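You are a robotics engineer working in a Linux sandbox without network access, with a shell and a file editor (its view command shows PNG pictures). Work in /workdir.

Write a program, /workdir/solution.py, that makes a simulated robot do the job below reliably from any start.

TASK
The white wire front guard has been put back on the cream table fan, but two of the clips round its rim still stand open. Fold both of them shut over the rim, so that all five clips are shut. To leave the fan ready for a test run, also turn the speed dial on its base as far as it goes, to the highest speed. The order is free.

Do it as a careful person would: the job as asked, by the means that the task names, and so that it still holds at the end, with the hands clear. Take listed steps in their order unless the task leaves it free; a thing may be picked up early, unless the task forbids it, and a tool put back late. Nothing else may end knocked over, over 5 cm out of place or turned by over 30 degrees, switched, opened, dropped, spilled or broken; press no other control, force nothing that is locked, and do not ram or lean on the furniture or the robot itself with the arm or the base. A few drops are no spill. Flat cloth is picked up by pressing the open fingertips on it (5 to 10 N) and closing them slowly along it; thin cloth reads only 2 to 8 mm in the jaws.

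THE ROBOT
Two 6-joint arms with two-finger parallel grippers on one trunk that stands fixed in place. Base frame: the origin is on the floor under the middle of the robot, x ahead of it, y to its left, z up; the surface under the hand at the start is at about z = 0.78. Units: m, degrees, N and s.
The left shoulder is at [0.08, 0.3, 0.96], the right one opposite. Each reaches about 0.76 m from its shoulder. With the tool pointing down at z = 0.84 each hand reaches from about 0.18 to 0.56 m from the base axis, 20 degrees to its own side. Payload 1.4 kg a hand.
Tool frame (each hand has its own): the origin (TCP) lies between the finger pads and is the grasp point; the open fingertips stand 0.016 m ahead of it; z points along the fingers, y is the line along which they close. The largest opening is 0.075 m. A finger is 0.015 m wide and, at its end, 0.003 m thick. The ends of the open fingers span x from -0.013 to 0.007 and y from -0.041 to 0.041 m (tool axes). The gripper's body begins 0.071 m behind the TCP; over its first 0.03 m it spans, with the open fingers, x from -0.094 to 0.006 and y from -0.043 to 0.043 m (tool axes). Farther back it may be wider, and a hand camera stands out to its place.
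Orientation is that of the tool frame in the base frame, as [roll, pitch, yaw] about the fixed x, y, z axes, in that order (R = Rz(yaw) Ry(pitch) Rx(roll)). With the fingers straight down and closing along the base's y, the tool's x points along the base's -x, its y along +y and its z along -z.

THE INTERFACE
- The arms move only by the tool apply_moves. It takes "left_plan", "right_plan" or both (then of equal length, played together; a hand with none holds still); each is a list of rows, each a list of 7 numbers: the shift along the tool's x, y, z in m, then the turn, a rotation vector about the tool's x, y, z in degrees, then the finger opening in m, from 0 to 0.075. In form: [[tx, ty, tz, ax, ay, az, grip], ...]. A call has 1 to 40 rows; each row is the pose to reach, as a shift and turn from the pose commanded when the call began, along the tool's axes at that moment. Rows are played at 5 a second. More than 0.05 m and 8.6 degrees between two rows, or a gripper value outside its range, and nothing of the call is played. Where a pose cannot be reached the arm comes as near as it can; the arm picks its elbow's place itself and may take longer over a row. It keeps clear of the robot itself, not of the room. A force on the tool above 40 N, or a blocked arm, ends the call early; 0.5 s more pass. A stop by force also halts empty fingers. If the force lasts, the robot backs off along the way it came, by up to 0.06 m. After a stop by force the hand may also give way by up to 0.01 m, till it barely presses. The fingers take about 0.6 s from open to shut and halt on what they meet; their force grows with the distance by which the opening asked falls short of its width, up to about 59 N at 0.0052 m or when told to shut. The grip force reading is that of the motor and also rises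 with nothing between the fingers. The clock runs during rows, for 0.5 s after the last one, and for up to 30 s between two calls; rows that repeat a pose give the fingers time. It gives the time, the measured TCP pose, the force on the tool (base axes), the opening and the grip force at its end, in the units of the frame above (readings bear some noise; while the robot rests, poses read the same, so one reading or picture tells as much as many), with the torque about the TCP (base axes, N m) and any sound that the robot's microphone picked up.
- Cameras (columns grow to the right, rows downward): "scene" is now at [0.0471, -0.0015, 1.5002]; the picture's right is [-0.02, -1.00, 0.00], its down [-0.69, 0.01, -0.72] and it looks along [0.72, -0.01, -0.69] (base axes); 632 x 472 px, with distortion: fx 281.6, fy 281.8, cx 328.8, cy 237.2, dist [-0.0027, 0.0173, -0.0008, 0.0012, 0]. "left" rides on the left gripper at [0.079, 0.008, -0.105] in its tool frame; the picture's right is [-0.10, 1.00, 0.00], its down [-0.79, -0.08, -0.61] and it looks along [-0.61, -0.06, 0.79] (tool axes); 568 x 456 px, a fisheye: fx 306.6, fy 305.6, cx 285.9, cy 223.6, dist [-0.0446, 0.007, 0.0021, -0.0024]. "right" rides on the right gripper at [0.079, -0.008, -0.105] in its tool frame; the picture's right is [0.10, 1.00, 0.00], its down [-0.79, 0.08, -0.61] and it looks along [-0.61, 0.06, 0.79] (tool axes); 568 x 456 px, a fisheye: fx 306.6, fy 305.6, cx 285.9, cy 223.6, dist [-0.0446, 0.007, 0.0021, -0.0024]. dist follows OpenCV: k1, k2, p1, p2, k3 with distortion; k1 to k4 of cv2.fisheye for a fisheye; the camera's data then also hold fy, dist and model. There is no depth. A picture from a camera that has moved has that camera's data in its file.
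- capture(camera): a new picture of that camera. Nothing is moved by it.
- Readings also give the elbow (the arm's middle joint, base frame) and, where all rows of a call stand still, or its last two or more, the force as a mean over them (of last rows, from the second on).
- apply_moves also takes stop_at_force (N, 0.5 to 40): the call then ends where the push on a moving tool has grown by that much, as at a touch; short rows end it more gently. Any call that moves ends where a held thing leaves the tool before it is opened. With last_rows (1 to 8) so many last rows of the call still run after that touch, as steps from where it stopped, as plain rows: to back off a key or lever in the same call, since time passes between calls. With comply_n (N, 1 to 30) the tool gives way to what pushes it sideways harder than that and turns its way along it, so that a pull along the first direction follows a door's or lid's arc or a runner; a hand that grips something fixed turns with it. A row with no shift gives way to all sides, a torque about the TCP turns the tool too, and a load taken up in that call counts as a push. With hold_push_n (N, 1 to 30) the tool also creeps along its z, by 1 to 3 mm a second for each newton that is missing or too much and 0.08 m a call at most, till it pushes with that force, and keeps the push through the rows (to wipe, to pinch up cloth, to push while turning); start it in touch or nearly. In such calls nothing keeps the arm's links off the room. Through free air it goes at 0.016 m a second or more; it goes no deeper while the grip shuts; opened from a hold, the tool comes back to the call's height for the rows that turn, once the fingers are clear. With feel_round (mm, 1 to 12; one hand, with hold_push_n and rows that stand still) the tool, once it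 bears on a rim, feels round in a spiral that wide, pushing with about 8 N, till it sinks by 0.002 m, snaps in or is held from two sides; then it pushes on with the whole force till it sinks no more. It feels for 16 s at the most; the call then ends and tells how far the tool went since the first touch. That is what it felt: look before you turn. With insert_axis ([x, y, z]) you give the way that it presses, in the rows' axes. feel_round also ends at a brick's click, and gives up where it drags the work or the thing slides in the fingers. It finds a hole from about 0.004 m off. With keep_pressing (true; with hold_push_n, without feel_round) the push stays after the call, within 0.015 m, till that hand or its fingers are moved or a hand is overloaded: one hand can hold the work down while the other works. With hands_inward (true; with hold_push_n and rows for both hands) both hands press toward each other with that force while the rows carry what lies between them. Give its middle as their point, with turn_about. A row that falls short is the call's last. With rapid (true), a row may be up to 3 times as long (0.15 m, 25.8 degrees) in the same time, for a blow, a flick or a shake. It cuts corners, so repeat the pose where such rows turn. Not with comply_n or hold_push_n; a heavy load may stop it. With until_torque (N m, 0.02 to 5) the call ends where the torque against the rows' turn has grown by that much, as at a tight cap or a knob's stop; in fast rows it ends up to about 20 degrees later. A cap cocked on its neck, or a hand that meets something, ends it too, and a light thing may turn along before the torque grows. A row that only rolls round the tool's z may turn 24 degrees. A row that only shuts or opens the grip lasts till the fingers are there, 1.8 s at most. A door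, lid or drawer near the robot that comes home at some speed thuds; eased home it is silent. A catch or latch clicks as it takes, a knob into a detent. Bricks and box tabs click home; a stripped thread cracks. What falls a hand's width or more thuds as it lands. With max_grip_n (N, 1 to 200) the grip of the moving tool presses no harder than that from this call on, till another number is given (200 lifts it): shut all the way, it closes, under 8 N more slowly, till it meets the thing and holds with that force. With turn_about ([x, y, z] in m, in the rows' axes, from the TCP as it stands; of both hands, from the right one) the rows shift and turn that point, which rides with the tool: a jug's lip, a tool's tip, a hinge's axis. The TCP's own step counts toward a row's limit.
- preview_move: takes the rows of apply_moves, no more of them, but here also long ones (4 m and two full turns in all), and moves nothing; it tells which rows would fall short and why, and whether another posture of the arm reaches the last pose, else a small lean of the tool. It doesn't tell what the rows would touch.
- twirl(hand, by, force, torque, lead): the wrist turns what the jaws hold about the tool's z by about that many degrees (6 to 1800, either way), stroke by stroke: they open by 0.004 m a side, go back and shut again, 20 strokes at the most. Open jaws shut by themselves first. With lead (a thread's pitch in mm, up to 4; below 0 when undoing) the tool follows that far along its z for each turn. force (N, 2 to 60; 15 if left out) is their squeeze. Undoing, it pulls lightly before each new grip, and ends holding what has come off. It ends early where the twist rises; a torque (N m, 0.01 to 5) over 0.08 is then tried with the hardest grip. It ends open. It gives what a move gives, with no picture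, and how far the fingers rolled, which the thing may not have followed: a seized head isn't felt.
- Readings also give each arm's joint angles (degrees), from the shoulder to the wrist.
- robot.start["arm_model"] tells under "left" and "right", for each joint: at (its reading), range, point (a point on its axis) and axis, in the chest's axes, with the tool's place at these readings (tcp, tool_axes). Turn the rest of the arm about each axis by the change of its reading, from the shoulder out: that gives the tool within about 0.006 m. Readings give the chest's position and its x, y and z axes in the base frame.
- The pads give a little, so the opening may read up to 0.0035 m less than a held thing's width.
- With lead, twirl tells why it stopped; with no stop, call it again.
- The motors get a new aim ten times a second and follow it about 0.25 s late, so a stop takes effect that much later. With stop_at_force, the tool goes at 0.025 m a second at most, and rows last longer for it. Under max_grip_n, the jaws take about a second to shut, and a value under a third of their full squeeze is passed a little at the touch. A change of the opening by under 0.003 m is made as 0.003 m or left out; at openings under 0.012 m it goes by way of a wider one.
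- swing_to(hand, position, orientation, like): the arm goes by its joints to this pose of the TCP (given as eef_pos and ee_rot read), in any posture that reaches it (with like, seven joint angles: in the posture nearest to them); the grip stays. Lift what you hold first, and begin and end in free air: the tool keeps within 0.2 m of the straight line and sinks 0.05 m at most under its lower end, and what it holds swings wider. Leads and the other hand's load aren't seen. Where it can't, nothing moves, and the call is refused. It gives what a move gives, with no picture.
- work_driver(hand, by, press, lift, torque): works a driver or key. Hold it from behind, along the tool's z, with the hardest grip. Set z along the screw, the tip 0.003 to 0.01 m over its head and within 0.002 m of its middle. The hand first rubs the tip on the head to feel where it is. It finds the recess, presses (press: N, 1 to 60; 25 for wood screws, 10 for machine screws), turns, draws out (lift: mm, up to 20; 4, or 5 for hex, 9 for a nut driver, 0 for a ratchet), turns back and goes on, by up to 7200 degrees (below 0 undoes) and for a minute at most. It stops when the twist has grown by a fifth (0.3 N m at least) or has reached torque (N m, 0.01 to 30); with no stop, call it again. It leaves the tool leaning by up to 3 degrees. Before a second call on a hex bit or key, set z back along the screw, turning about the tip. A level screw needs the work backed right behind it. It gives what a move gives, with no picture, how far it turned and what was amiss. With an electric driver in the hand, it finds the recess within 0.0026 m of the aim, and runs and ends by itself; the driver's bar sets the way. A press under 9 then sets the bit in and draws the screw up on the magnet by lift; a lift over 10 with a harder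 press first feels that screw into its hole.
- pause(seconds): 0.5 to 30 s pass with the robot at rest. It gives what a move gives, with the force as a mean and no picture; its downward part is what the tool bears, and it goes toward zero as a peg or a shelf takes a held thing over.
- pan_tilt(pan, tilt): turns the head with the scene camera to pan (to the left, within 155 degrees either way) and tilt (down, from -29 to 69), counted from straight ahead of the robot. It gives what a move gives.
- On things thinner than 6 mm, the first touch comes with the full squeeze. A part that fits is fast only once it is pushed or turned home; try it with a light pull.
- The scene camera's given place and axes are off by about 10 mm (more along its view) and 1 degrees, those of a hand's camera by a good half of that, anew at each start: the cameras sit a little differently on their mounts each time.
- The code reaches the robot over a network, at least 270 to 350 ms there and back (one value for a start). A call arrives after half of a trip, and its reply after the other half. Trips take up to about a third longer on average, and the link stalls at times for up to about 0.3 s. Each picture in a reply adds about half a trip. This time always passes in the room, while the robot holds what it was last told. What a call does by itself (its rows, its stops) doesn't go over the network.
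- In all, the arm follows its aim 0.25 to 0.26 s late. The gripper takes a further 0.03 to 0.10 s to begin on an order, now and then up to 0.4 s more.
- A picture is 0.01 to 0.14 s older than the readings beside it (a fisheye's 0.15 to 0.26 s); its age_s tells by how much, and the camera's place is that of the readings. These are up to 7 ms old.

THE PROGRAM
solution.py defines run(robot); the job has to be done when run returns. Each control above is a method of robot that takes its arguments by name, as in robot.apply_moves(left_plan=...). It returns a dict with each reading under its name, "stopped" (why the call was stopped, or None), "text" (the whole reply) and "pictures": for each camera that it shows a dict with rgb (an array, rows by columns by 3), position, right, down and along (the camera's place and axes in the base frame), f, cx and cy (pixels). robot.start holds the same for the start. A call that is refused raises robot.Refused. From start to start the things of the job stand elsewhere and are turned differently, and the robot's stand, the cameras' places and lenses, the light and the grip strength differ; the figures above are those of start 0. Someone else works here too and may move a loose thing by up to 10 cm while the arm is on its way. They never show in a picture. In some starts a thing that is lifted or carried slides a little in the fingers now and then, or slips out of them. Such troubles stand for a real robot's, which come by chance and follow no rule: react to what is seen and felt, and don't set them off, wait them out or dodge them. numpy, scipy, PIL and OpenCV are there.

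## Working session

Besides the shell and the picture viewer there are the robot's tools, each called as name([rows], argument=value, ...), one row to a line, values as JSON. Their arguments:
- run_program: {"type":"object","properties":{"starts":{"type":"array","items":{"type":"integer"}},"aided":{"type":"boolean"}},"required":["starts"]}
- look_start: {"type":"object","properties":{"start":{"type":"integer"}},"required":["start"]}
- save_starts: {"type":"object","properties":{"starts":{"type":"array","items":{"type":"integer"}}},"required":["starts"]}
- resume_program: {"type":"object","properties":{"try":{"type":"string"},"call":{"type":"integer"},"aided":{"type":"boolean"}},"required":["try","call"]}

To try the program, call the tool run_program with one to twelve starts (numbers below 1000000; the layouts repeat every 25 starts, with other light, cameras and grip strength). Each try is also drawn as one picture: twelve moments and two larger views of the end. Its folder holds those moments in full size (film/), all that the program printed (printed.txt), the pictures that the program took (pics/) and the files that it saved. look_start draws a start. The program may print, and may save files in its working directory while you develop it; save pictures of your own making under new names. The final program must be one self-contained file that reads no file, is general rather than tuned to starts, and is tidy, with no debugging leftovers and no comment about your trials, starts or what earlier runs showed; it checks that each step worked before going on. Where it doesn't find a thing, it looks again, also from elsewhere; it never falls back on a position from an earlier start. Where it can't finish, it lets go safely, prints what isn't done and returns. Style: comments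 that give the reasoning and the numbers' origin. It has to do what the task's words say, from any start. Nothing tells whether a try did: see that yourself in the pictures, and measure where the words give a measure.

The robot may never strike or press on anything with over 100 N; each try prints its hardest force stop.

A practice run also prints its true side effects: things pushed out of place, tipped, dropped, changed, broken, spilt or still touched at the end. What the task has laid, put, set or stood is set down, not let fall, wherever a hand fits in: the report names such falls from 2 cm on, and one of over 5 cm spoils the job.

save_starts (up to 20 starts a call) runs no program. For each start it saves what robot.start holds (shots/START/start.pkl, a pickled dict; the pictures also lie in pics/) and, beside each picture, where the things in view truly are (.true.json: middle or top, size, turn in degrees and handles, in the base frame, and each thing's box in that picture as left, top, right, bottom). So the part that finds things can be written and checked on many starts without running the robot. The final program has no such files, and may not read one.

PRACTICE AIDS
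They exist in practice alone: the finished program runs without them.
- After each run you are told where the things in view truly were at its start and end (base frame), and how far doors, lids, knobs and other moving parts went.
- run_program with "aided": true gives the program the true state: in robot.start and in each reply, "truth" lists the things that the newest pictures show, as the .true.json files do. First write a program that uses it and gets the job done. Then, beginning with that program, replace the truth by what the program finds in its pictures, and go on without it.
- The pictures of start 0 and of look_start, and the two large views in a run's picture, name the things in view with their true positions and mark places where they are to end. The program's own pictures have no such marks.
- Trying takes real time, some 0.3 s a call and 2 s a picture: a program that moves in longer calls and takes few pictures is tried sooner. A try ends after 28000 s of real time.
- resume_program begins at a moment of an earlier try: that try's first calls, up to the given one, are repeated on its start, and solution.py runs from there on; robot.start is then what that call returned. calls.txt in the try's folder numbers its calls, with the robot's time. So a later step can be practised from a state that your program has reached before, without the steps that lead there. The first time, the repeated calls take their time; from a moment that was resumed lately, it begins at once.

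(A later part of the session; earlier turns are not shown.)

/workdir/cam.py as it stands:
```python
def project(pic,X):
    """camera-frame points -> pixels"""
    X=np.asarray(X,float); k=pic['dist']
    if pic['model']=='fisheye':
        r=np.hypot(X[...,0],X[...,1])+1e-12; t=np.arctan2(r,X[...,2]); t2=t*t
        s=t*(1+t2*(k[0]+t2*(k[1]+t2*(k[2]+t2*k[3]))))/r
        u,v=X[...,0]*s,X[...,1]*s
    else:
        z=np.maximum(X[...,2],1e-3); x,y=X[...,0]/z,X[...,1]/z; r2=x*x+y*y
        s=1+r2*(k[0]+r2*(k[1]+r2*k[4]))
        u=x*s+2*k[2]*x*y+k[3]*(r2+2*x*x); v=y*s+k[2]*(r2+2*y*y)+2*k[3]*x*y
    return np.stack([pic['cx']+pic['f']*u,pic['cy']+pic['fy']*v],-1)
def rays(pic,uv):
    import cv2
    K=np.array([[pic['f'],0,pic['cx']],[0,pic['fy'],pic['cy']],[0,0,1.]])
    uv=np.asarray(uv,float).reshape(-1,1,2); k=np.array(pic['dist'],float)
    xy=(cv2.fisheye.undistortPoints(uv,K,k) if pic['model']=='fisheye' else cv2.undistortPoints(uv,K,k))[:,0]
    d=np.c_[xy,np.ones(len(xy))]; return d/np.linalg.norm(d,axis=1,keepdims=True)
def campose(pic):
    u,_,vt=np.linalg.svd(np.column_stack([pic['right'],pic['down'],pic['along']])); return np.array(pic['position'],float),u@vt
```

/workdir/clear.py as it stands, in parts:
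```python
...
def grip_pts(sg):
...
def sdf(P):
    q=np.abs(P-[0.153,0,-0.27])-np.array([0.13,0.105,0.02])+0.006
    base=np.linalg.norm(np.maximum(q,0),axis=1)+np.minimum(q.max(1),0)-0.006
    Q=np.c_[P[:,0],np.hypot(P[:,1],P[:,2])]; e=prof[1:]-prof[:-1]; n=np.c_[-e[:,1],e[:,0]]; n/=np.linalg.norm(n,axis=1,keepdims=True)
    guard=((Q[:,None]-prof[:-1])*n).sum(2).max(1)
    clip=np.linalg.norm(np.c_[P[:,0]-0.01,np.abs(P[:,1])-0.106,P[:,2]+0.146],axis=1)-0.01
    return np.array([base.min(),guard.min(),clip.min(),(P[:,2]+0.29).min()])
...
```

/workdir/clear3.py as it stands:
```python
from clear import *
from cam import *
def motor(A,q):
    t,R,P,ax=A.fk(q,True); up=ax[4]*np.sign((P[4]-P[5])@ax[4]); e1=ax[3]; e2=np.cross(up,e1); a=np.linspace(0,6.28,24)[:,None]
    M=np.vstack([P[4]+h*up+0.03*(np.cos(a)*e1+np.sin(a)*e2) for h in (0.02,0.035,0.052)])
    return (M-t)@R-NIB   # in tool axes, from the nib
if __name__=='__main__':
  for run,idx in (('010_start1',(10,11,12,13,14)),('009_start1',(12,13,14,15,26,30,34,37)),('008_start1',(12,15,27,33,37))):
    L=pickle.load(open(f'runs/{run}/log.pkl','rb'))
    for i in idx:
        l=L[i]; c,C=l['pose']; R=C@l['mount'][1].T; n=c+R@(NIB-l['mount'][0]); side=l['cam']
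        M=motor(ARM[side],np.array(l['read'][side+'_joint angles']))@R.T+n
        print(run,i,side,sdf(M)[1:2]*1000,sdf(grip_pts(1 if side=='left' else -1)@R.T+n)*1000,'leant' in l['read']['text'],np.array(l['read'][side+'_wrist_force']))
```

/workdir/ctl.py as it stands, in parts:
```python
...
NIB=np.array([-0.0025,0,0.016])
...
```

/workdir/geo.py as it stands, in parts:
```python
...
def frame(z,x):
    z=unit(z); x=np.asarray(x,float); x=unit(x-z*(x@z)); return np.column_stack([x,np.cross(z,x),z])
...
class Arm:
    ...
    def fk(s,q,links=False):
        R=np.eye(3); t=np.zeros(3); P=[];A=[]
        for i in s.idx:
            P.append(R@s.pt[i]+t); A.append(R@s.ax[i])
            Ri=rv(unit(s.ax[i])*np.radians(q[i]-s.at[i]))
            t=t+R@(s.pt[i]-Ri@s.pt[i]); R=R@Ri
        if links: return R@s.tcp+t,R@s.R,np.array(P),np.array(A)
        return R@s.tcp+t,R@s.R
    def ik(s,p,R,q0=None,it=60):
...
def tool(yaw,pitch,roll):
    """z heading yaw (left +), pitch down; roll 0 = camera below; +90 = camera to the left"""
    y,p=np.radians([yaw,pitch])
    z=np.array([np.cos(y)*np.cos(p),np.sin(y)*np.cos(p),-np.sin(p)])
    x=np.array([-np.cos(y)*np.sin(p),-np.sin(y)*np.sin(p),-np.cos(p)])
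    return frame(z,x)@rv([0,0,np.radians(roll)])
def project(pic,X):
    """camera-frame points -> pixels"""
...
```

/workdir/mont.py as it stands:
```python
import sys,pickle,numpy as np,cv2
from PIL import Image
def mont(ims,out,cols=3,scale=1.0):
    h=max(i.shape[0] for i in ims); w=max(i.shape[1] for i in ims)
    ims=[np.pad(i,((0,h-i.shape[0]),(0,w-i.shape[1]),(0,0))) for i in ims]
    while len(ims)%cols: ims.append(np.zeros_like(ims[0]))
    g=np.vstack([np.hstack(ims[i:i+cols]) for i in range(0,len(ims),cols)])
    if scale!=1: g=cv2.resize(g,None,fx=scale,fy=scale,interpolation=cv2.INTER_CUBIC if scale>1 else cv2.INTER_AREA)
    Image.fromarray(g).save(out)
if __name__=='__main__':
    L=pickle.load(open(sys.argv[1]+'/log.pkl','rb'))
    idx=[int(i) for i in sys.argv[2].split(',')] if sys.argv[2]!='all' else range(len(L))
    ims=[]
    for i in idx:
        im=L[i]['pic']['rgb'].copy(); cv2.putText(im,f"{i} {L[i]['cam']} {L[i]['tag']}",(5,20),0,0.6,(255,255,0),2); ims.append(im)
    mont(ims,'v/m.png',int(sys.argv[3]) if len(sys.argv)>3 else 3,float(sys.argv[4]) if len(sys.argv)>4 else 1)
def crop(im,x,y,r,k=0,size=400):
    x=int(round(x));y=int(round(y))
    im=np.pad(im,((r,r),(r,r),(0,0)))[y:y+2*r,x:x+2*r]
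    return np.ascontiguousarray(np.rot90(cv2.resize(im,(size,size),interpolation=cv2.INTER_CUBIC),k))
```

run_program(starts=[1], aided=true)

```text
start 1: the program ran to its end; ended at 153 s after 105 calls; force stops 0; side effects: none; picture: runs/012_start1/film.png
truly, at the start (base frame, m): second table fan guard clip middle [0.586, 0.169, 1.125], turned to 100.0 degrees (shut 0.0, open 100.0); fifth table fan guard clip middle [0.586, -0.169, 1.125], turned to 100.0 degrees (shut 0.0, open 100.0); table fan speed dial middle [0.665, 0.0, 0.825], turned to 0.0 degrees (shut 0.0, open 120.0); second pedestal fan guard clip middle [0.617, 0.357, 0.84], turned to 100.0 degrees (shut 0.0, open 100.0); fourth table fan guard clip middle [0.599, -0.104, 0.927], turned to 0.0 degrees (shut 0.0, open 100.0); third table fan guard clip middle [0.599, 0.104, 0.927], turned to 0.0 degrees (shut 0.0, open 100.0); soap paste tin middle [0.766, -0.32, 0.79], turned 0.0 degrees; table fan front guard middle [0.561, 0.0, 1.07], turned -90.0 degrees; spares drawer middle [0.544, 0.037, 0.647], slid to 0.0 (shut 0.0, open 0.36); table fan rotor nut middle [0.581, 0.0, 1.07], turned -90.0 degrees; table fan guard screw middle [0.666, 0.056, 1.07], turned -90.0 degrees; table fan rotor middle [0.621, -0.015, 1.059], turned -90.0 degrees; table fan guard screw middle [0.666, 0.0, 1.014], turned -90.0 degrees; third pedestal fan guard clip middle [0.657, 0.637, 0.84], turned to 100.0 degrees (shut 0.0, open 100.0); table fan rear guard middle [0.631, 0.0, 1.07], turned -90.0 degrees
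truly, at the end (base frame, m): second table fan guard clip middle [0.586, 0.169, 1.125], turned to 100.0 degrees (shut 0.0, open 100.0); fifth table fan guard clip middle [0.586, -0.169, 1.125], turned to 100.0 degrees (shut 0.0, open 100.0); table fan speed dial middle [0.665, 0.0, 0.825], turned to 79.8 degrees (shut 0.0, open 120.0); second pedestal fan guard clip middle [0.617, 0.357, 0.84], turned to 100.0 degrees (shut 0.0, open 100.0); third table fan guard clip middle [0.599, 0.104, 0.927], turned to 0.0 degrees (shut 0.0, open 100.0); fourth table fan guard clip middle [0.599, -0.104, 0.927], turned to 0.0 degrees (shut 0.0, open 100.0); table fan front guard middle [0.561, 0.0, 1.07], turned -90.0 degrees; table fan rotor nut middle [0.581, 0.0, 1.07], turned -90.0 degrees; table fan guard screw middle [0.666, 0.056, 1.07], turned -90.0 degrees; table fan rotor middle [0.621, -0.015, 1.059], turned -90.0 degrees; table fan rear guard middle [0.631, 0.0, 1.07], turned -90.0 degrees; table fan guard screw middle [0.666, 0.0, 1.014], turned -90.0 degrees; soap paste tin middle [0.766, -0.32, 0.79], turned 0.0 degrees; spares drawer middle [0.544, 0.037, 0.647], slid to 0.0 (shut 0.0, open 0.36)
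truly, parts that move: second table fan guard clip turns from 0 (shut) to 100 (open) degrees: 100 at the start, 100 to 100 on the way, 100 at the end; fifth table fan guard clip turns from 0 (shut) to 100 (open) degrees: 100 at the start, 100 to 100 on the way, 100 at the end; table fan speed dial turns from 0 (shut) to 120 (open) degrees: 0 at the start, 0 to 83.3 on the way, 79.8 at the end; second pedestal fan guard clip turns from 0 (shut) to 100 (open) degrees: 100 at the start, 100 to 100 on the way, 100 at the end; fourth table fan guard clip turns from 0 (shut) to 100 (open) degrees: 0 at the start, 0 to 0 on the way, 0 at the end; third table fan guard clip turns from 0 (shut) to 100 (open) degrees: 0 at the start, 0 to 0 on the way, 0 at the end; spares drawer slides from 0 (shut) to 360 (open) mm: 0 at the start, 0 to 0 on the way, 0 at the end; third pedestal fan guard clip turns from 0 (shut) to 100 (open) degrees: 100 at the start, 100 to 100 on the way, 100 at the end
8 -1.7  1.5]
look 29 dial chg [ 0.3 -2.5 -0. ] 0.21 dial=40.9
     want [-12.3   9.7  15.5] read [-13.7  -6.4  15.5] seen [-14.6  -8.4  15.7] F [-3.1 -2.8  1.9]
look 30 dial chg [ 0.8 -2.5 -0.1] 0.21 dial=41.3
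     want [-12.1  14.7  15.5] read [-13.7  -5.9  15.4] seen [-14.5  -8.   15.6] F [-2.9 -3.5  1.5]
   >> None ['heard: click']
look 31 dial chg [ 1.3 -0.7 -0.7] 0.18 dial=83.3
     want [-11.9  19.7  15.5] read [-13.    7.8  15.4] seen [-12.2   6.9  15.1] F [-4.8 -1.7  2.5]
look 32 dial chg [-2.1  1.  -0. ] 0.13 dial=79.8
     want [-38.   13.1  15.5] read [-39.   17.    1.7] seen [-39.   17.3   2.1] F [ 4.9  0.9 -3.1]
look 33 dial chg [ 0.9  1.8 -0.8] 0.13 dial=79.8
     want [-30.   13.1  15.5] read [-31.9  16.5   5.5] seen [-32.1  16.8   5.5] F [-0.1  0.2 -1.9]
look 34 dial chg [-0.6 -1.1  0.1] 0.15 dial=79.8
     want [-23.   13.1  15.5] read [-26.4  15.    8.6] seen [-27.6  14.8   9.1] F [-0.8  0.1 -3. ]
look 35 dial chg [-0.5 -0.5  0.2] 0.19 dial=79.8
     want [-16.7  10.3  15.5] read [-18.5  11.9  16.8] seen [-19.3  12.   17.1] F [ 0.5  0.5 -2.6]
look 36 dial chg [ 0.3 -1.6  0.2] 0.19 dial=79.8
     want [-15.   13.1  15.5] read [-17.6  13.3  16.8] seen [-18.5  12.1  17.4] F [-2.3  0.5 -0.4]
look 37 dial chg [ 1.7 -2.  -0.3] 0.18 dial=79.8
     want [-13.2  15.1  15.5] read [-15.4  14.8  19.6] seen [-15.3  12.7  19.8] F [-3.2  0.   0.8]
look 38 dial chg [ 2.4 -1.8 -0.3] 0.19 dial=79.8
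     want [-11.2  16.8  15.5] read [-11.2  15.7  25.4] seen [-10.3  13.6  25.3] F [-3.3 -1.8  2.8]
look 39 dial chg [ 1.9 -2.4 -0.1] 0.18 dial=80.0
     want [-8.9 18.2 15.5] read [-9.5 17.2 20.6] seen [-8.9 14.4 20.8] F [-5.1 -0.9  2.2]
look 40 dial chg [ 2.2 -2.1  0. ] 0.19 dial=80.2
     want [-6.5 19.3 15.5] read [-6.3 18.1 20.4] seen [-5.6 15.5 20.5] F [-3.8 -0.9  2.9]
look 41 dial chg [ 2.4 -1.3 -0.3] 0.19 dial=80.3
     want [-4.  20.  15.5] read [-3.2 18.3 20.5] seen [-2.1 16.2 20.4] F [-5.4  0.   3.9]
look 42 dial chg [ 1.2 -3.6  1.4] 0.18 dial=80.4
     want [-1.4 20.4 15.5] read [-0.3 19.2 20.6] seen [-1.3 15.9 22.3] F [-4.4 -0.1  3.4]
look 43 dial chg [ 0.9 -3.8  1.2] 0.19 dial=80.4
     want [ 1.3 20.4 15.5] read [ 2.8 19.7 21. ] seen [ 1.4 16.2 22.3] F [-4.2 -1.1  2.2]
look 44 dial chg [ 0.6 -3.8  1.1] 0.17 dial=80.4
     want [ 3.9 20.  15.5] read [ 5.3 19.6 21.2] seen [ 3.8 16.3 22.4] F [-5.2 -1.   2.7]
look 45 out chg [0.5 0.2 0.4] 0.15 dial=79.8
look 46 after chg [-0.5 -0.5  0.4] 0.16 dial=79.8
look 47 after chg [-0.1  2.2 -2.3] 0.17 dial=79.8
```

```bash
cd /workdir && head -48 runs/012*/printed.txt
```

```text
mount [-7.8337 -0.4094 12.0559] 0.32
look 1 dfar chg [-5.9 -3.   8.9] 0.18 dial=0.0
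look 2 dgate chg [-0.9  0.4  1. ] 0.15 dial=0.0
look 3 dial chg [-1.8  1.8  0.4] 0.13 dial=0.0
look 4 dial chg [-0.7  1.3  1.7] 0.16 dial=0.0
look 5 dial chg [-0.5  0.3  0.2] 0.22 dial=0.0
look 6 dial chg [ 0.2 -0.7 -0.3] 0.22 dial=0.0
     want [-17.1  20.4  15.5] read [-17.   19.3  15.7] seen [-17.5  19.   15.3] F [-5.3  1.2  2.3]
look 7 dial chg [-0.5  0.3  0.1] 0.21 dial=0.0
     want [-7.1 20.4 15.5] read [-6.9 19.6 16.7] seen [-7.8 19.6 16.6] F [-5.1  1.1  2.3]
look 8 dial chg [ 0.7 -0.9 -0.5] 0.22 dial=0.0
     want [-2.4 20.3 15.5] read [-1.8 19.1 16.1] seen [-1.7 18.1 15.2] F [-4.4  1.4  3.3]
look 9 dial chg [ 0.2 -1.  -0.1] 0.23 dial=5.5
     want [ 0.3 20.4 15.5] read [-0.2 18.7 16. ] seen [-0.2 18.  15.3] F [-8.6  2.1  3. ]
look 10 dial chg [ 0.1 -0.4 -0.1] 0.24 dial=16.2
     want [ 2.9 20.2 15.5] read [ 2.  18.4 15.9] seen [ 1.9 18.1 15.4] F [-6.1  1.7  2.6]
look 11 dial chg [ 0.3 -0.4  0. ] 0.24 dial=37.4
     want [ 5.5 19.6 15.5] read [ 5.5 17.9 15.5] seen [ 5.2 17.2 15.1] F [-6.5  1.2  2.7]
look 12 dial chg [ 0.  -0.  -0.2] 0.23 dial=34.6
     want [ 7.9 18.7 15.5] read [ 7.2 18.3 14.3] seen [ 6.8 18.  14.1] F [-7.3  1.5  3.5]
look 13 dial chg [ 0.2  0.4 -0.1] 0.24 dial=33.9
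     want [ 9.7 17.8 15.5] read [ 8.9 19.3 13.5] seen [ 8.6 19.7 12.8] F [-6.2  0.9  1.7]
   >> None ['heard: click']
look 14 out chg [ 2.9  0.8 -1.4] 0.12 dial=39.9
look 15 after chg [ 2.4 -2.6 -2. ] 0.18 dial=39.9
look 16 after chg [-1.5 -3.  -0.1] 0.21 dial=39.9
mount [ 2.7822  0.4109 -4.7162] 0.35
look 18 dfar chg [-2.3 -2.3  3.6] 0.16 dial=39.9
look 19 dgate chg [0.3 0.1 0. ] 0.15 dial=39.9
look 20 dial chg [-0.  -0.4  0.3] 0.14 dial=39.9
look 21 dial chg [-0.4 -0.7  0.3] 0.14 dial=39.9
look 22 dial chg [-0.6 -0.6  0.5] 0.17 dial=39.9
look 23 dial chg [ 0.6  0.5 -0.6] 0.22 dial=39.9
     want [-23.9 -15.2  15.5] read [-23.5 -16.3  15.1] seen [-23.5 -16.1  15.6] F [-5.  -0.8  3.2]
look 24 dial chg [-0.5 -0.7  0.3] 0.22 dial=39.9
     want [-13.9 -15.2  15.5] read [-14.5 -16.2  16.7] seen [-15.6 -16.5  17.3] F [-4.8 -1.1  2.4]
look 25 dial chg [-0.1 -0.4  0.1] 0.21 dial=39.9
     want [-13.5 -10.2  15.5] read [-13.7 -11.3  15.8] seen [-14.3 -11.2  16. ] F [-5.   0.1  1.4]
look 26 dial chg [ 0.  -0.7  0.2] 0.21 dial=40.1
     want [-13.1  -5.3  15.5] read [-13.3  -8.5  15.2] seen [-13.8  -8.7  15.6] F [-2.4 -1.   2.5]
look 27 dial chg [ 0.  -1.4  0.1] 0.21 dial=40.3
     want [-12.8  -0.3  15.5] read [-13.3  -7.8  15.4] seen [-14.1  -8.6  15.6] F [-1.9 -1.1  1.7]
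look 28 dial chg [ 0.1 -1.8  0. ] 0.21 dial=40.7
     want [-12.5   4.7  15.5] read [-13.4  -7.3  15.3] seen [-14.2  -8.4  15.6] F [-3.8 -1.7  1.5]
look 29 dial chg [ 0.3 -2.5 -0. ] 0.21 dial=40.9
     want [-12.3   9.7  15.5] read [-13.7  -6.4  15.5] seen [-14.6  -8.4  15.7] F [-3.1 -2.8  1.9]
look 30 dial chg [ 0.8 -2.5 -0.1] 0.21 dial=41.3
     want [-12.1  14.7  15.5] read [-13.7  -5.9  15.4] seen [-14.5  -8.   15.6] F [-2.9 -3.5  1.5]
```

```bash
cd /workdir && cat > ribv.py <<'EOF'
from geo import *
from mont import *
import pickle,cv2,sys
D=np.array([0.073,0,-0.25])
def pol(a,r,z=0): return np.array([r*np.cos(np.radians(a)),r*np.sin(np.radians(a)),z])
ims=[]
L=pickle.load(open('runs/012_start1/log.pkl','rb'))
for i in (1,15,16,18,46,47):
    l=L[i]; pic=l['pic']; c,C=l['pose']; S=8
    a=60-[t for t in l['truth'] if t['name']=='table fan speed dial'][0]['now']
    im=cv2.resize(pic['rgb'],None,fx=S,fy=S,interpolation=cv2.INTER_CUBIC)
    V=np.array([D+pol(a,u*0.0185,z)+pol(a+90,v*0.004) for u in (1,-1) for v in (1,-1) for z in (0.007,0.019)])
    for u,v in (project(pic,(V-c)@C)+0.5)*S: cv2.circle(im,(int(u),int(v)),2,(255,0,255),-1)
    for r,z in ((0.02,0.007),(0.02,0),(0.0354,0)):
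        for u,v in (project(pic,(np.array([D+pol(b,r,z) for b in range(0,360,15)])-c)@C)+0.5)*S: cv2.circle(im,(int(u),int(v)),1,(255,255,0),-1)
    u,v=project(pic,(D+[0,0,0.008]-c)@C)*S; ims.append(crop(im,u,v,330,k=1 if l['cam']=='left' else -1,size=660)); print(i,a,(c-D).round(3))
mont(ims,'v/m.png',3)
EOF
python3 ribv.py
```

```text
1 60.0 [-0.231  0.155  0.13 ]
15 20.1 [-0.219  0.154  0.117]
16 20.1 [-0.192  0.146  0.122]
18 20.1 [-0.194 -0.231  0.129]
46 -19.799999999999997 [-0.193 -0.226  0.129]
47 -19.799999999999997 [-0.164 -0.208  0.127]
```

View /workdir/v/m.png

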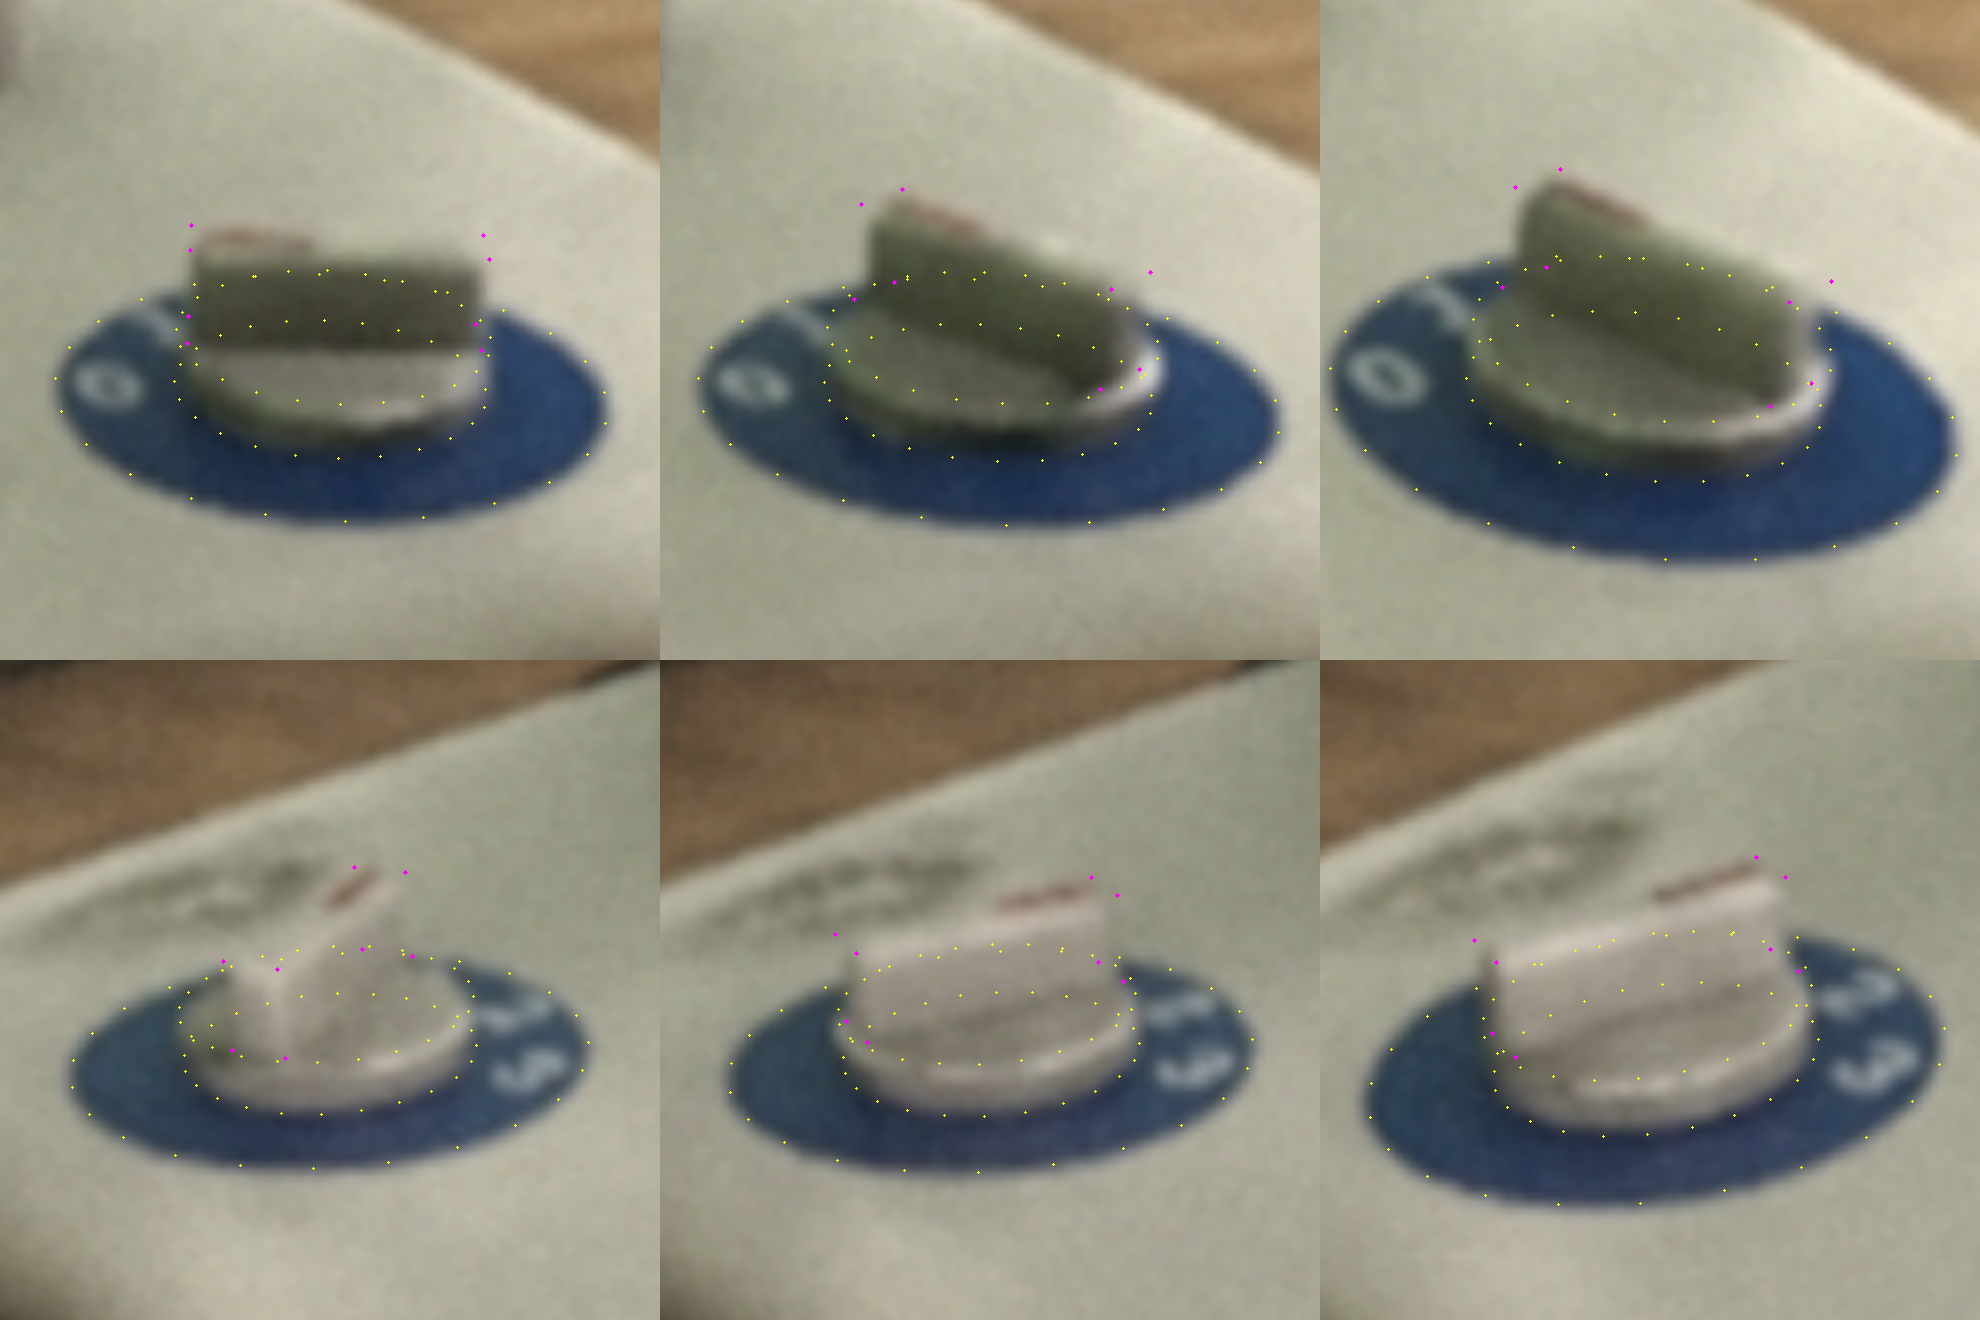

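```bash
cd /workdir && cat runs/007*/printed.txt; python3 - <<'EOF'
from geo import *
from mont import *
import pickle,cv2
L=pickle.load(open('runs/007_start1/log.pkl','rb'))
rad=np.array([0,np.cos(np.radians(18)),np.sin(np.radians(18))])
ims=[]
for i in (1,2,3,8,10,12,13,17,18):
    l=L[i]; c,C=l['pose']; u,v=project(l['pic'],(0.178*rad-c)@C); im=crop(l['pic']['rgb'],u,v,50,size=500); cv2.putText(im,str(i),(5,25),0,0.8,(255,255,0),2); ims.append(im)
mont(ims,'v/m.png',3)
EOF
```

```text
mount [-7.8337 -0.4094 12.0559] 0.32
look 1 far nib [-136.   160.9   16.2] chg [-8.2  1.1  6.4] dp [-8.2  1.1  6.4] dR [-0.6 -2.8 -0.2] 0.16 second=100.0 fifth=100.0 dial=0.0 motor=0.0 guard=[0.561, 0.0, 1.07],-90.0,90
look 2 mid nib [-64.1 199.2  65.9] chg [-0.7  1.4 -0.7] dp [-8.9  2.5  5.7] dR [-0.1 -3.  -0.5] 0.15 second=100.0 fifth=100.0 dial=0.0 motor=0.0 guard=[0.561, 0.0, 1.07],-90.0,90
look 3 near nib [-38.8 178.6  52.1] chg [ 1.1  1.1 -0.4] dp [-7.8  3.6  5.4] dR [-0.1 -2.9 -0.3] 0.13 second=100.0 fifth=100.0 dial=0.0 motor=0.0 guard=[0.561, 0.0, 1.07],-90.0,90
look 4 push nib [-33.  176.   52.5] chg [-1.   1.4  0.2] dp [-7.8  3.6  5.4] dR [-0.4 -2.6 -0.1] 0.13 second=100.0 fifth=100.0 dial=0.0 motor=0.0 guard=[0.561, 0.0, 1.07],-90.0,90
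     cmd -28 9 read [-31.3   9.8   4.1] seen [-33.   11.2   4.5] F [-5.6  1.2 -2. ]
look 5 push nib [-27.  175.9  54.5] chg [-2.   1.4  1.5] dp [-7.8  3.6  5.4] dR [-0.1 -2.8  0. ] 0.12 second=100.0 fifth=100.0 dial=0.0 motor=0.0 guard=[0.561, 0.0, 1.07],-90.0,90
     cmd -22 9 read [-24.7   9.8   3.7] seen [-27.   11.7   2.5] F [-3.8  0.4 -1.5]
look 6 push nib [-22.6 175.7  54. ] chg [-2.   1.9  0.4] dp [-7.8  3.6  5.4] dR [-0.2 -2.7  0.2] 0.13 second=100.0 fifth=100.0 dial=0.0 motor=0.0 guard=[0.561, 0.0, 1.07],-90.0,90
     cmd -17 9 read [-20.4   9.4   2.9] seen [-22.6  11.4   2.9] F [-4.4  0.1 -2.5]
look 7 push nib [-16.6 174.5  58. ] chg [-1.7  0.8  1.5] dp [-7.8  3.6  5.4] dR [-0.1 -2.8 -0. ] 0.13 second=100.0 fifth=100.0 dial=0.0 motor=0.0 guard=[0.561, 0.0, 1.07],-90.0,90
     cmd -13 9 read [-14.9   9.9  -0.1] seen [-16.6  11.5  -1.3] F [-3.8  0.4 -2.7]
look 8 push nib [-13.8 175.2  58.5] chg [-1.5  1.1  1.5] dp [-7.8  3.6  5.4] dR [-0.5 -2.9 -0. ] 0.11 second=96.2 fifth=100.0 dial=0.0 motor=-0.0 guard=[0.561, 0.0, 1.07],-90.0,90
     cmd -9 9 read [-12.1  11.   -0.8] seen [-13.8  12.3  -1.5] F [-6.2  1.5 -2.1]
look 9 push nib [ -9.3 177.5  60.8] chg [-1.   1.   2.7] dp [-7.8  3.6  5.4] dR [-0.4 -2.9 -0. ] 0.11 second=77.8 fifth=100.0 dial=0.0 motor=-0.0 guard=[0.561, 0.0, 1.07],-90.0,90
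     cmd -5 10 read [-7.9 13.2 -1. ] seen [-9.3 15.2 -3. ] F [-5.3  0.1 -0.6]
look 10 push nib [ -4.8 180.3  58.5] chg [-1.6  2.6 -0. ] dp [-7.8  3.6  5.4] dR [-0.3 -2.7  0.2] 0.1 second=58.0 fifth=100.0 dial=0.0 motor=0.0 guard=[0.561, 0.0, 1.07],-90.0,90
     cmd 0 10 read [-2.8 14.8 -1. ] seen [-4.8 17.2  0.1] F [-5.1  0.6 -1.5]
look 11 push nib [  1.5 180.1  59.1] chg [-1.4  2.6  0.7] dp [-7.8  3.6  5.4] dR [-0.3 -2.7  0.2] 0.09 second=33.8 fifth=100.0 dial=0.0 motor=0.0 guard=[0.561, 0.0, 1.07],-90.0,90
     cmd 5 10 read [ 3.3 14.7 -0.7] seen [ 1.5 17.1 -0.5] F [-4.4  1.3 -1.9]
look 12 push nib [  6.4 177.7  56.7] chg [-0.8  1.8 -0.8] dp [-7.8  3.6  5.4] dR [-0.2 -2.5  0.2] 0.09 second=14.7 fifth=100.0 dial=0.0 motor=0.0 guard=[0.561, 0.0, 1.07],-90.0,90
     cmd 9 9 read [ 7.3 12.6 -0.3] seen [ 6.4 14.1  1. ] F [-5.3  1.2 -1.6]
   >> None ['heard: click']
look 13 push nib [  9.  175.   55.4] chg [-1.1  1.5 -0.6] dp [-7.8  3.6  5.4] dR [-0.1 -2.5  0.1] 0.11 second=-0.0 fifth=100.0 dial=0.0 motor=0.0 guard=[0.561, 0.0, 1.07],-90.0,90
     cmd 12 6 read [10.4  9.8  0.3] seen [ 9.  11.2  1.4] F [-4.8  1.1 -1.8]
look 14 push nib [  9.1 175.1  55.4] chg [-1.2  1.8 -0.5] dp [-7.8  3.6  5.4] dR [-0.1 -2.5  0.1] 0.1 second=-0.0 fifth=100.0 dial=0.0 motor=-0.0 guard=[0.561, 0.0, 1.07],-90.0,90
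     cmd 14 3 read [10.6  9.5  0.3] seen [ 9.1 11.3  1.4] F [-7.   2.4 -2.9]
look 15 push nib [  9.1 175.3  55.1] chg [-1.8  1.9 -0.5] dp [-7.8  3.6  5.4] dR [-0.1 -2.4  0.3] 0.1 second=-0.0 fifth=100.0 dial=0.0 motor=-0.2 guard=[0.561, 0.001, 1.07],-90.0,90
     cmd 16 0 read [11.1  9.8  0.4] seen [ 9.1 11.3  1.7] F [-10.2   4.4  -1.8]
look 16 push nib [  9.6 174.8  54.7] chg [-2.5  0.5 -1.1] dp [-7.8  3.6  5.4] dR [-0.2 -2.3  0.5] 0.08 second=-0.0 fifth=100.0 dial=0.0 motor=-0.6 guard=[0.561, 0.002, 1.07],-91.0,90
     cmd 18 -3 read [12.5 10.5  0.8] seen [ 9.6 10.7  2. ] F [-13.1   4.9  -3.5]
look 17 after nib [-52.6 191.8  64.7] chg [-3.  -3.8  0.1] dp [-10.8  -0.2   5.5] dR [-0.1 -3.   0. ] 0.14 second=-0.0 fifth=100.0 dial=0.0 motor=-0.6 guard=[0.561, 0.002, 1.07],-91.0,90
look 18 after nib [-129.6  157.9    2.2] chg [ 1.2 -2.3  0.9] dp [-9.5 -2.5  6.4] dR [-0.4 -2.9  0.3] 0.16 second=-0.0 fifth=100.0 dial=0.0 motor=-0.6 guard=[0.561, 0.002, 1.07],-91.0,90
```

View /workdir/v/m.png

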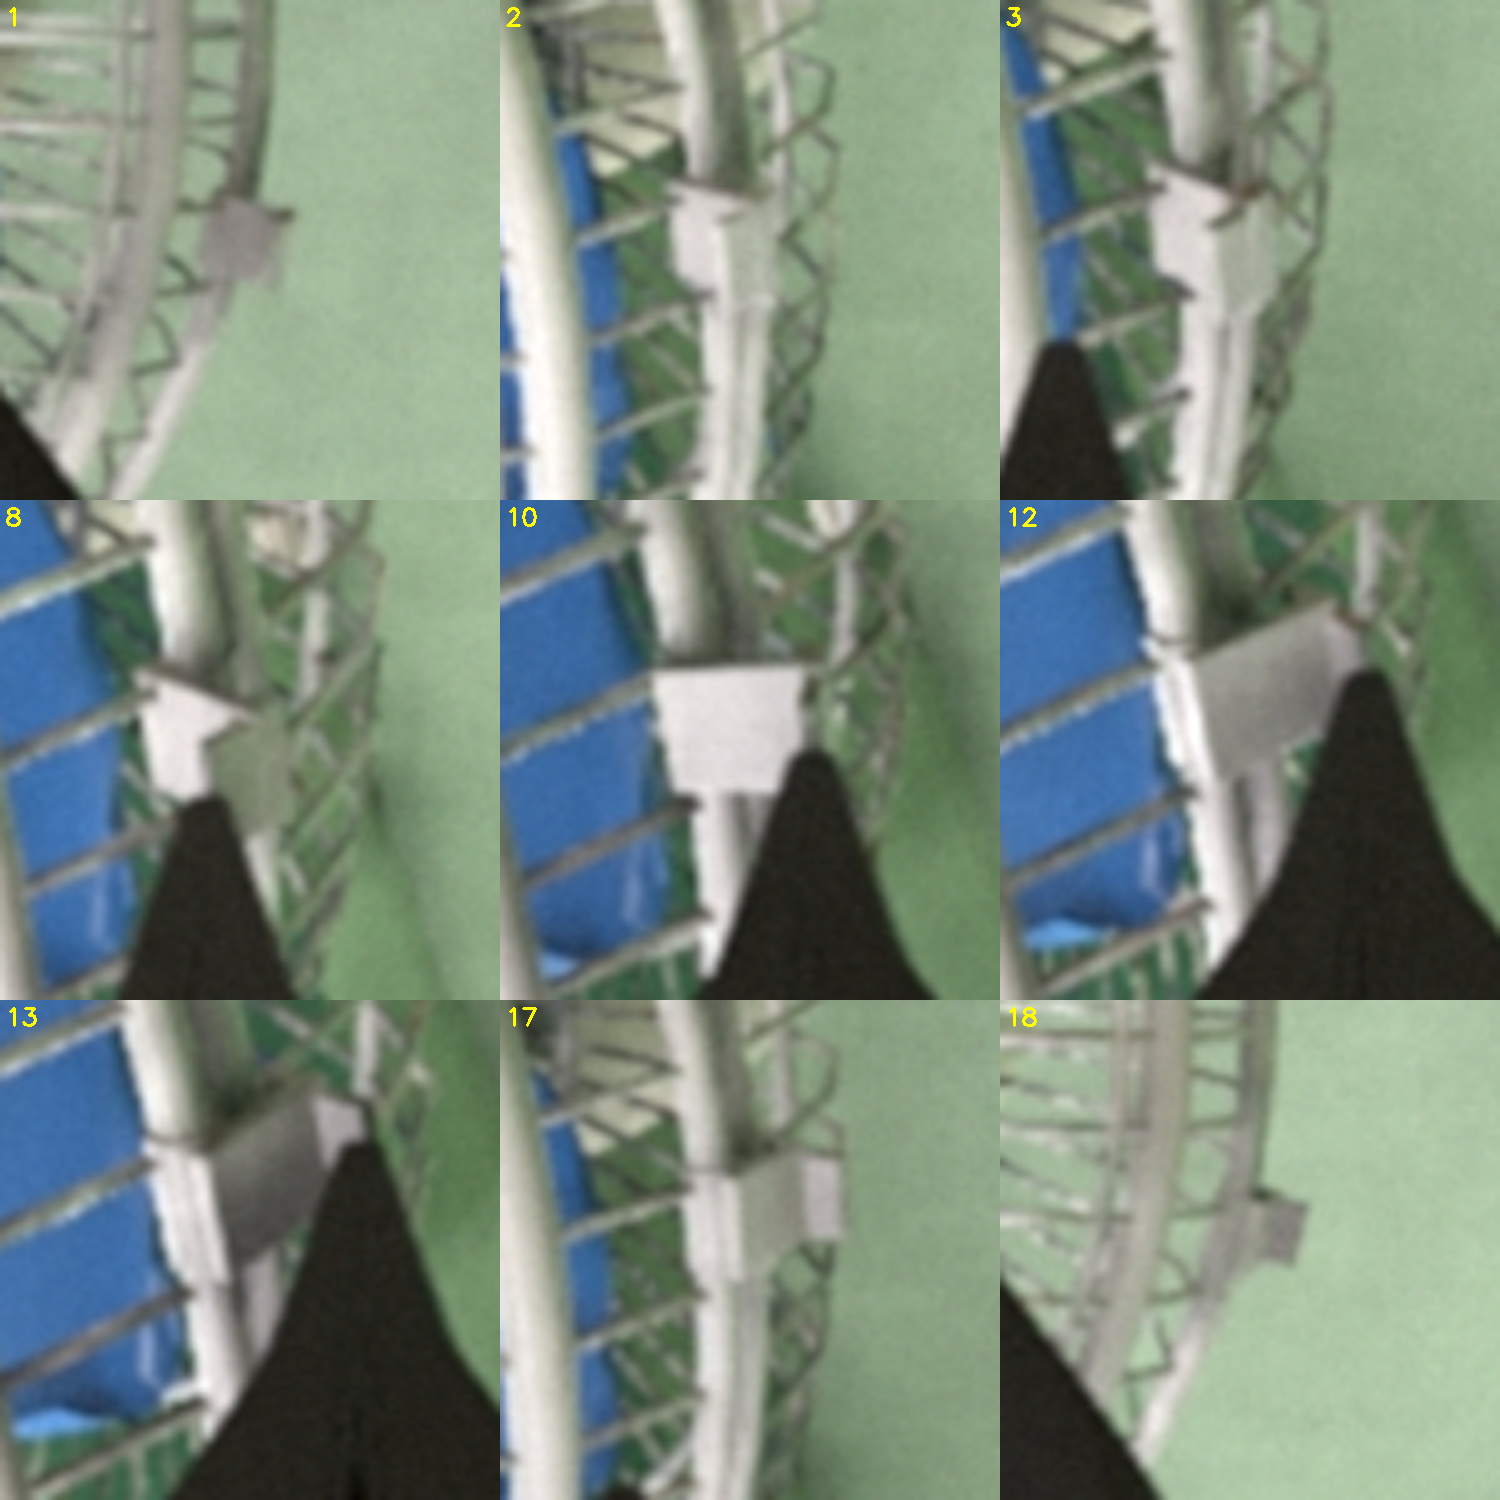

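```bash
cd /workdir && cat > plan.py <<'EOF'
from clear3 import *
D=np.array([0.073,0,-0.25])
def pol(a,r,z=0): return np.array([r*np.cos(np.radians(a)),r*np.sin(np.radians(a)),z])
def seq(side):
    s=1 if side=='left' else -1; h=-15 if s>0 else 30
    n0=D+[0,0.02*s,0.0145]; R=tool(h,8,s*90)
    far=(n0+pol(h,-0.14,0.045),tool(h,30,s*90)); gate=(n0+pol(h,-0.085,0.004),tool(h,15,s*90))
    rad=np.array([0,s*np.cos(np.radians(18)),np.sin(np.radians(18))]); ax=np.array([1.,0,0]); tan=s*np.cross(rad,ax)
    Rc=frame(np.cos(np.radians(40))*ax-np.sin(np.radians(40))*rad,tan); at=lambda x,r:(0.1724+r)*rad+x*ax
    cf=(np.array([-0.13,s*0.16,0.0]),tool(-s*28,40,0))
    return dict(far=far,gate=gate,d50=(n0+pol(h,-0.06),R),d0=(n0,R),cfar=cf,mid=(at(-0.06,0.035),Rc),end=(at(0.014,0.003),Rc))
def body(A,q,sg):
    t,R,P,ax=A.fk(q,True); n=t+R@NIB
    G=np.vstack([grip_pts(sg),motor(A,q)])@R.T+n
    return G,P
for side in ('left','right'):
    A=ARM[side]; sg=1 if side=='left' else -1
    for O in ([0.5,0.0],[0.542,0.05],[0.542,-0.05],[0.642,0.05],[0.642,-0.05],[0.69,0]):
        O=np.r_[O,1.07]; Q={'home':A.at}; o=''
        for k,(n,R) in seq(side).items():
            q,e=A.ik(O+n-R@NIB,R,it=200); Q[k]=q; m=np.minimum(q-A.rng[:,0],A.rng[:,1]-q); m[2]=999
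            o+=f" {k}:{-e*1000 if e>1e-3 else m.min():.0f}(j{m.argmin()})"
        for a,b in (('home','far'),('far','cfar'),('home','cfar'),('far','gate'),('cfar','mid')):
            c=np.min([sdf(body(A,Q[a]+(Q[b]-Q[a])*t,sg)[0]-O) for t in np.linspace(0,1,15)],0)*1000
            o+=f" |{a}>{b} {c[0]:.0f},{c[1]:.0f},{c[3]:.0f}"
        print(side,O[:2],o)
EOF
python3 plan.py
```

```text
left [0.5 0. ]  far:39(j3) gate:20(j4) d50:9(j4) d0:19(j4) cfar:48(j4) mid:51(j5) end:56(j5) |home>far 64,-39,48 |far>cfar 104,-2,97 |home>cfar 205,23,89 |far>gate 37,34,38 |cfar>mid 298,41,268
left [0.5 0.1]  far:37(j3) gate:18(j4) d50:8(j4) d0:19(j4) cfar:48(j4) mid:41(j5) end:48(j5) |home>far 76,-20,45 |far>cfar 104,-1,97 |home>cfar 185,27,89 |far>gate 37,33,38 |cfar>mid 298,41,268
left [ 0.5 -0.1]  far:47(j6) gate:31(j4) d50:21(j4) d0:32(j4) cfar:51(j4) mid:61(j3) end:63(j5) |home>far 75,-7,50 |far>cfar 104,5,97 |home>cfar 243,50,89 |far>gate 37,34,38 |cfar>mid 298,42,268
left [0.6 0.1]  far:35(j6) gate:31(j6) d50:25(j4) d0:29(j6) cfar:49(j4) mid:44(j5) end:48(j5) |home>far 98,38,46 |far>cfar 104,6,97 |home>cfar 244,77,89 |far>gate 37,34,38 |cfar>mid 298,42,268
left [ 0.6 -0.1]  far:41(j6) gate:34(j6) d50:31(j6) d0:31(j6) cfar:51(j4) mid:58(j5) end:61(j5) |home>far 95,34,52 |far>cfar 104,9,97 |home>cfar 268,77,89 |far>gate 37,35,38 |cfar>mid 298,42,268
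left [0.7 0. ]  far:36(j6) gate:32(j6) d50:30(j6) d0:30(j6) cfar:47(j4) mid:51(j5) end:50(j3) |home>far 102,44,51 |far>cfar 104,10,97 |home>cfar 273,77,89 |far>gate 37,34,38 |cfar>mid 298,42,268
right [0.5 0. ]  far:29(j3) gate:11(j4) d50:2(j4) d0:13(j4) cfar:48(j4) mid:51(j5) end:56(j5) |home>far 67,-12,40 |far>cfar 92,2,97 |home>cfar 207,24,88 |far>gate 28,30,38 |cfar>mid 298,41,268
right [0.5 0.1]  far:32(j6) gate:23(j4) d50:14(j4) d0:26(j4) cfar:51(j4) mid:61(j3) end:63(j5) |home>far 77,17,41 |far>cfar 92,7,97 |home>cfar 244,50,88 |far>gate 28,31,38 |cfar>mid 298,42,268
right [ 0.5 -0.1]  far:24(j6) gate:13(j4) d50:4(j4) d0:16(j4) cfar:48(j4) mid:41(j5) end:48(j5) |home>far 75,-2,38 |far>cfar 92,6,97 |home>cfar 186,28,88 |far>gate 28,30,38 |cfar>mid 298,41,268
right [0.6 0.1]  far:28(j6) gate:28(j6) d50:28(j6) d0:28(j6) cfar:51(j4) mid:58(j5) end:61(j5) |home>far 88,42,44 |far>cfar 92,13,97 |home>cfar 268,77,88 |far>gate 28,32,38 |cfar>mid 298,42,268
right [ 0.6 -0.1]  far:22(j6) gate:25(j6) d50:22(j4) d0:27(j6) cfar:49(j4) mid:44(j5) end:48(j5) |home>far 88,42,41 |far>cfar 92,12,97 |home>cfar 245,77,88 |far>gate 28,32,38 |cfar>mid 298,42,268
right [0.7 0. ]  far:24(j6) gate:26(j6) d50:27(j6) d0:27(j6) cfar:47(j4) mid:51(j5) end:50(j3) |home>far 92,42,45 |far>cfar 92,15,97 |home>cfar 273,77,88 |far>gate 28,32,38 |cfar>mid 298,42,268
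```

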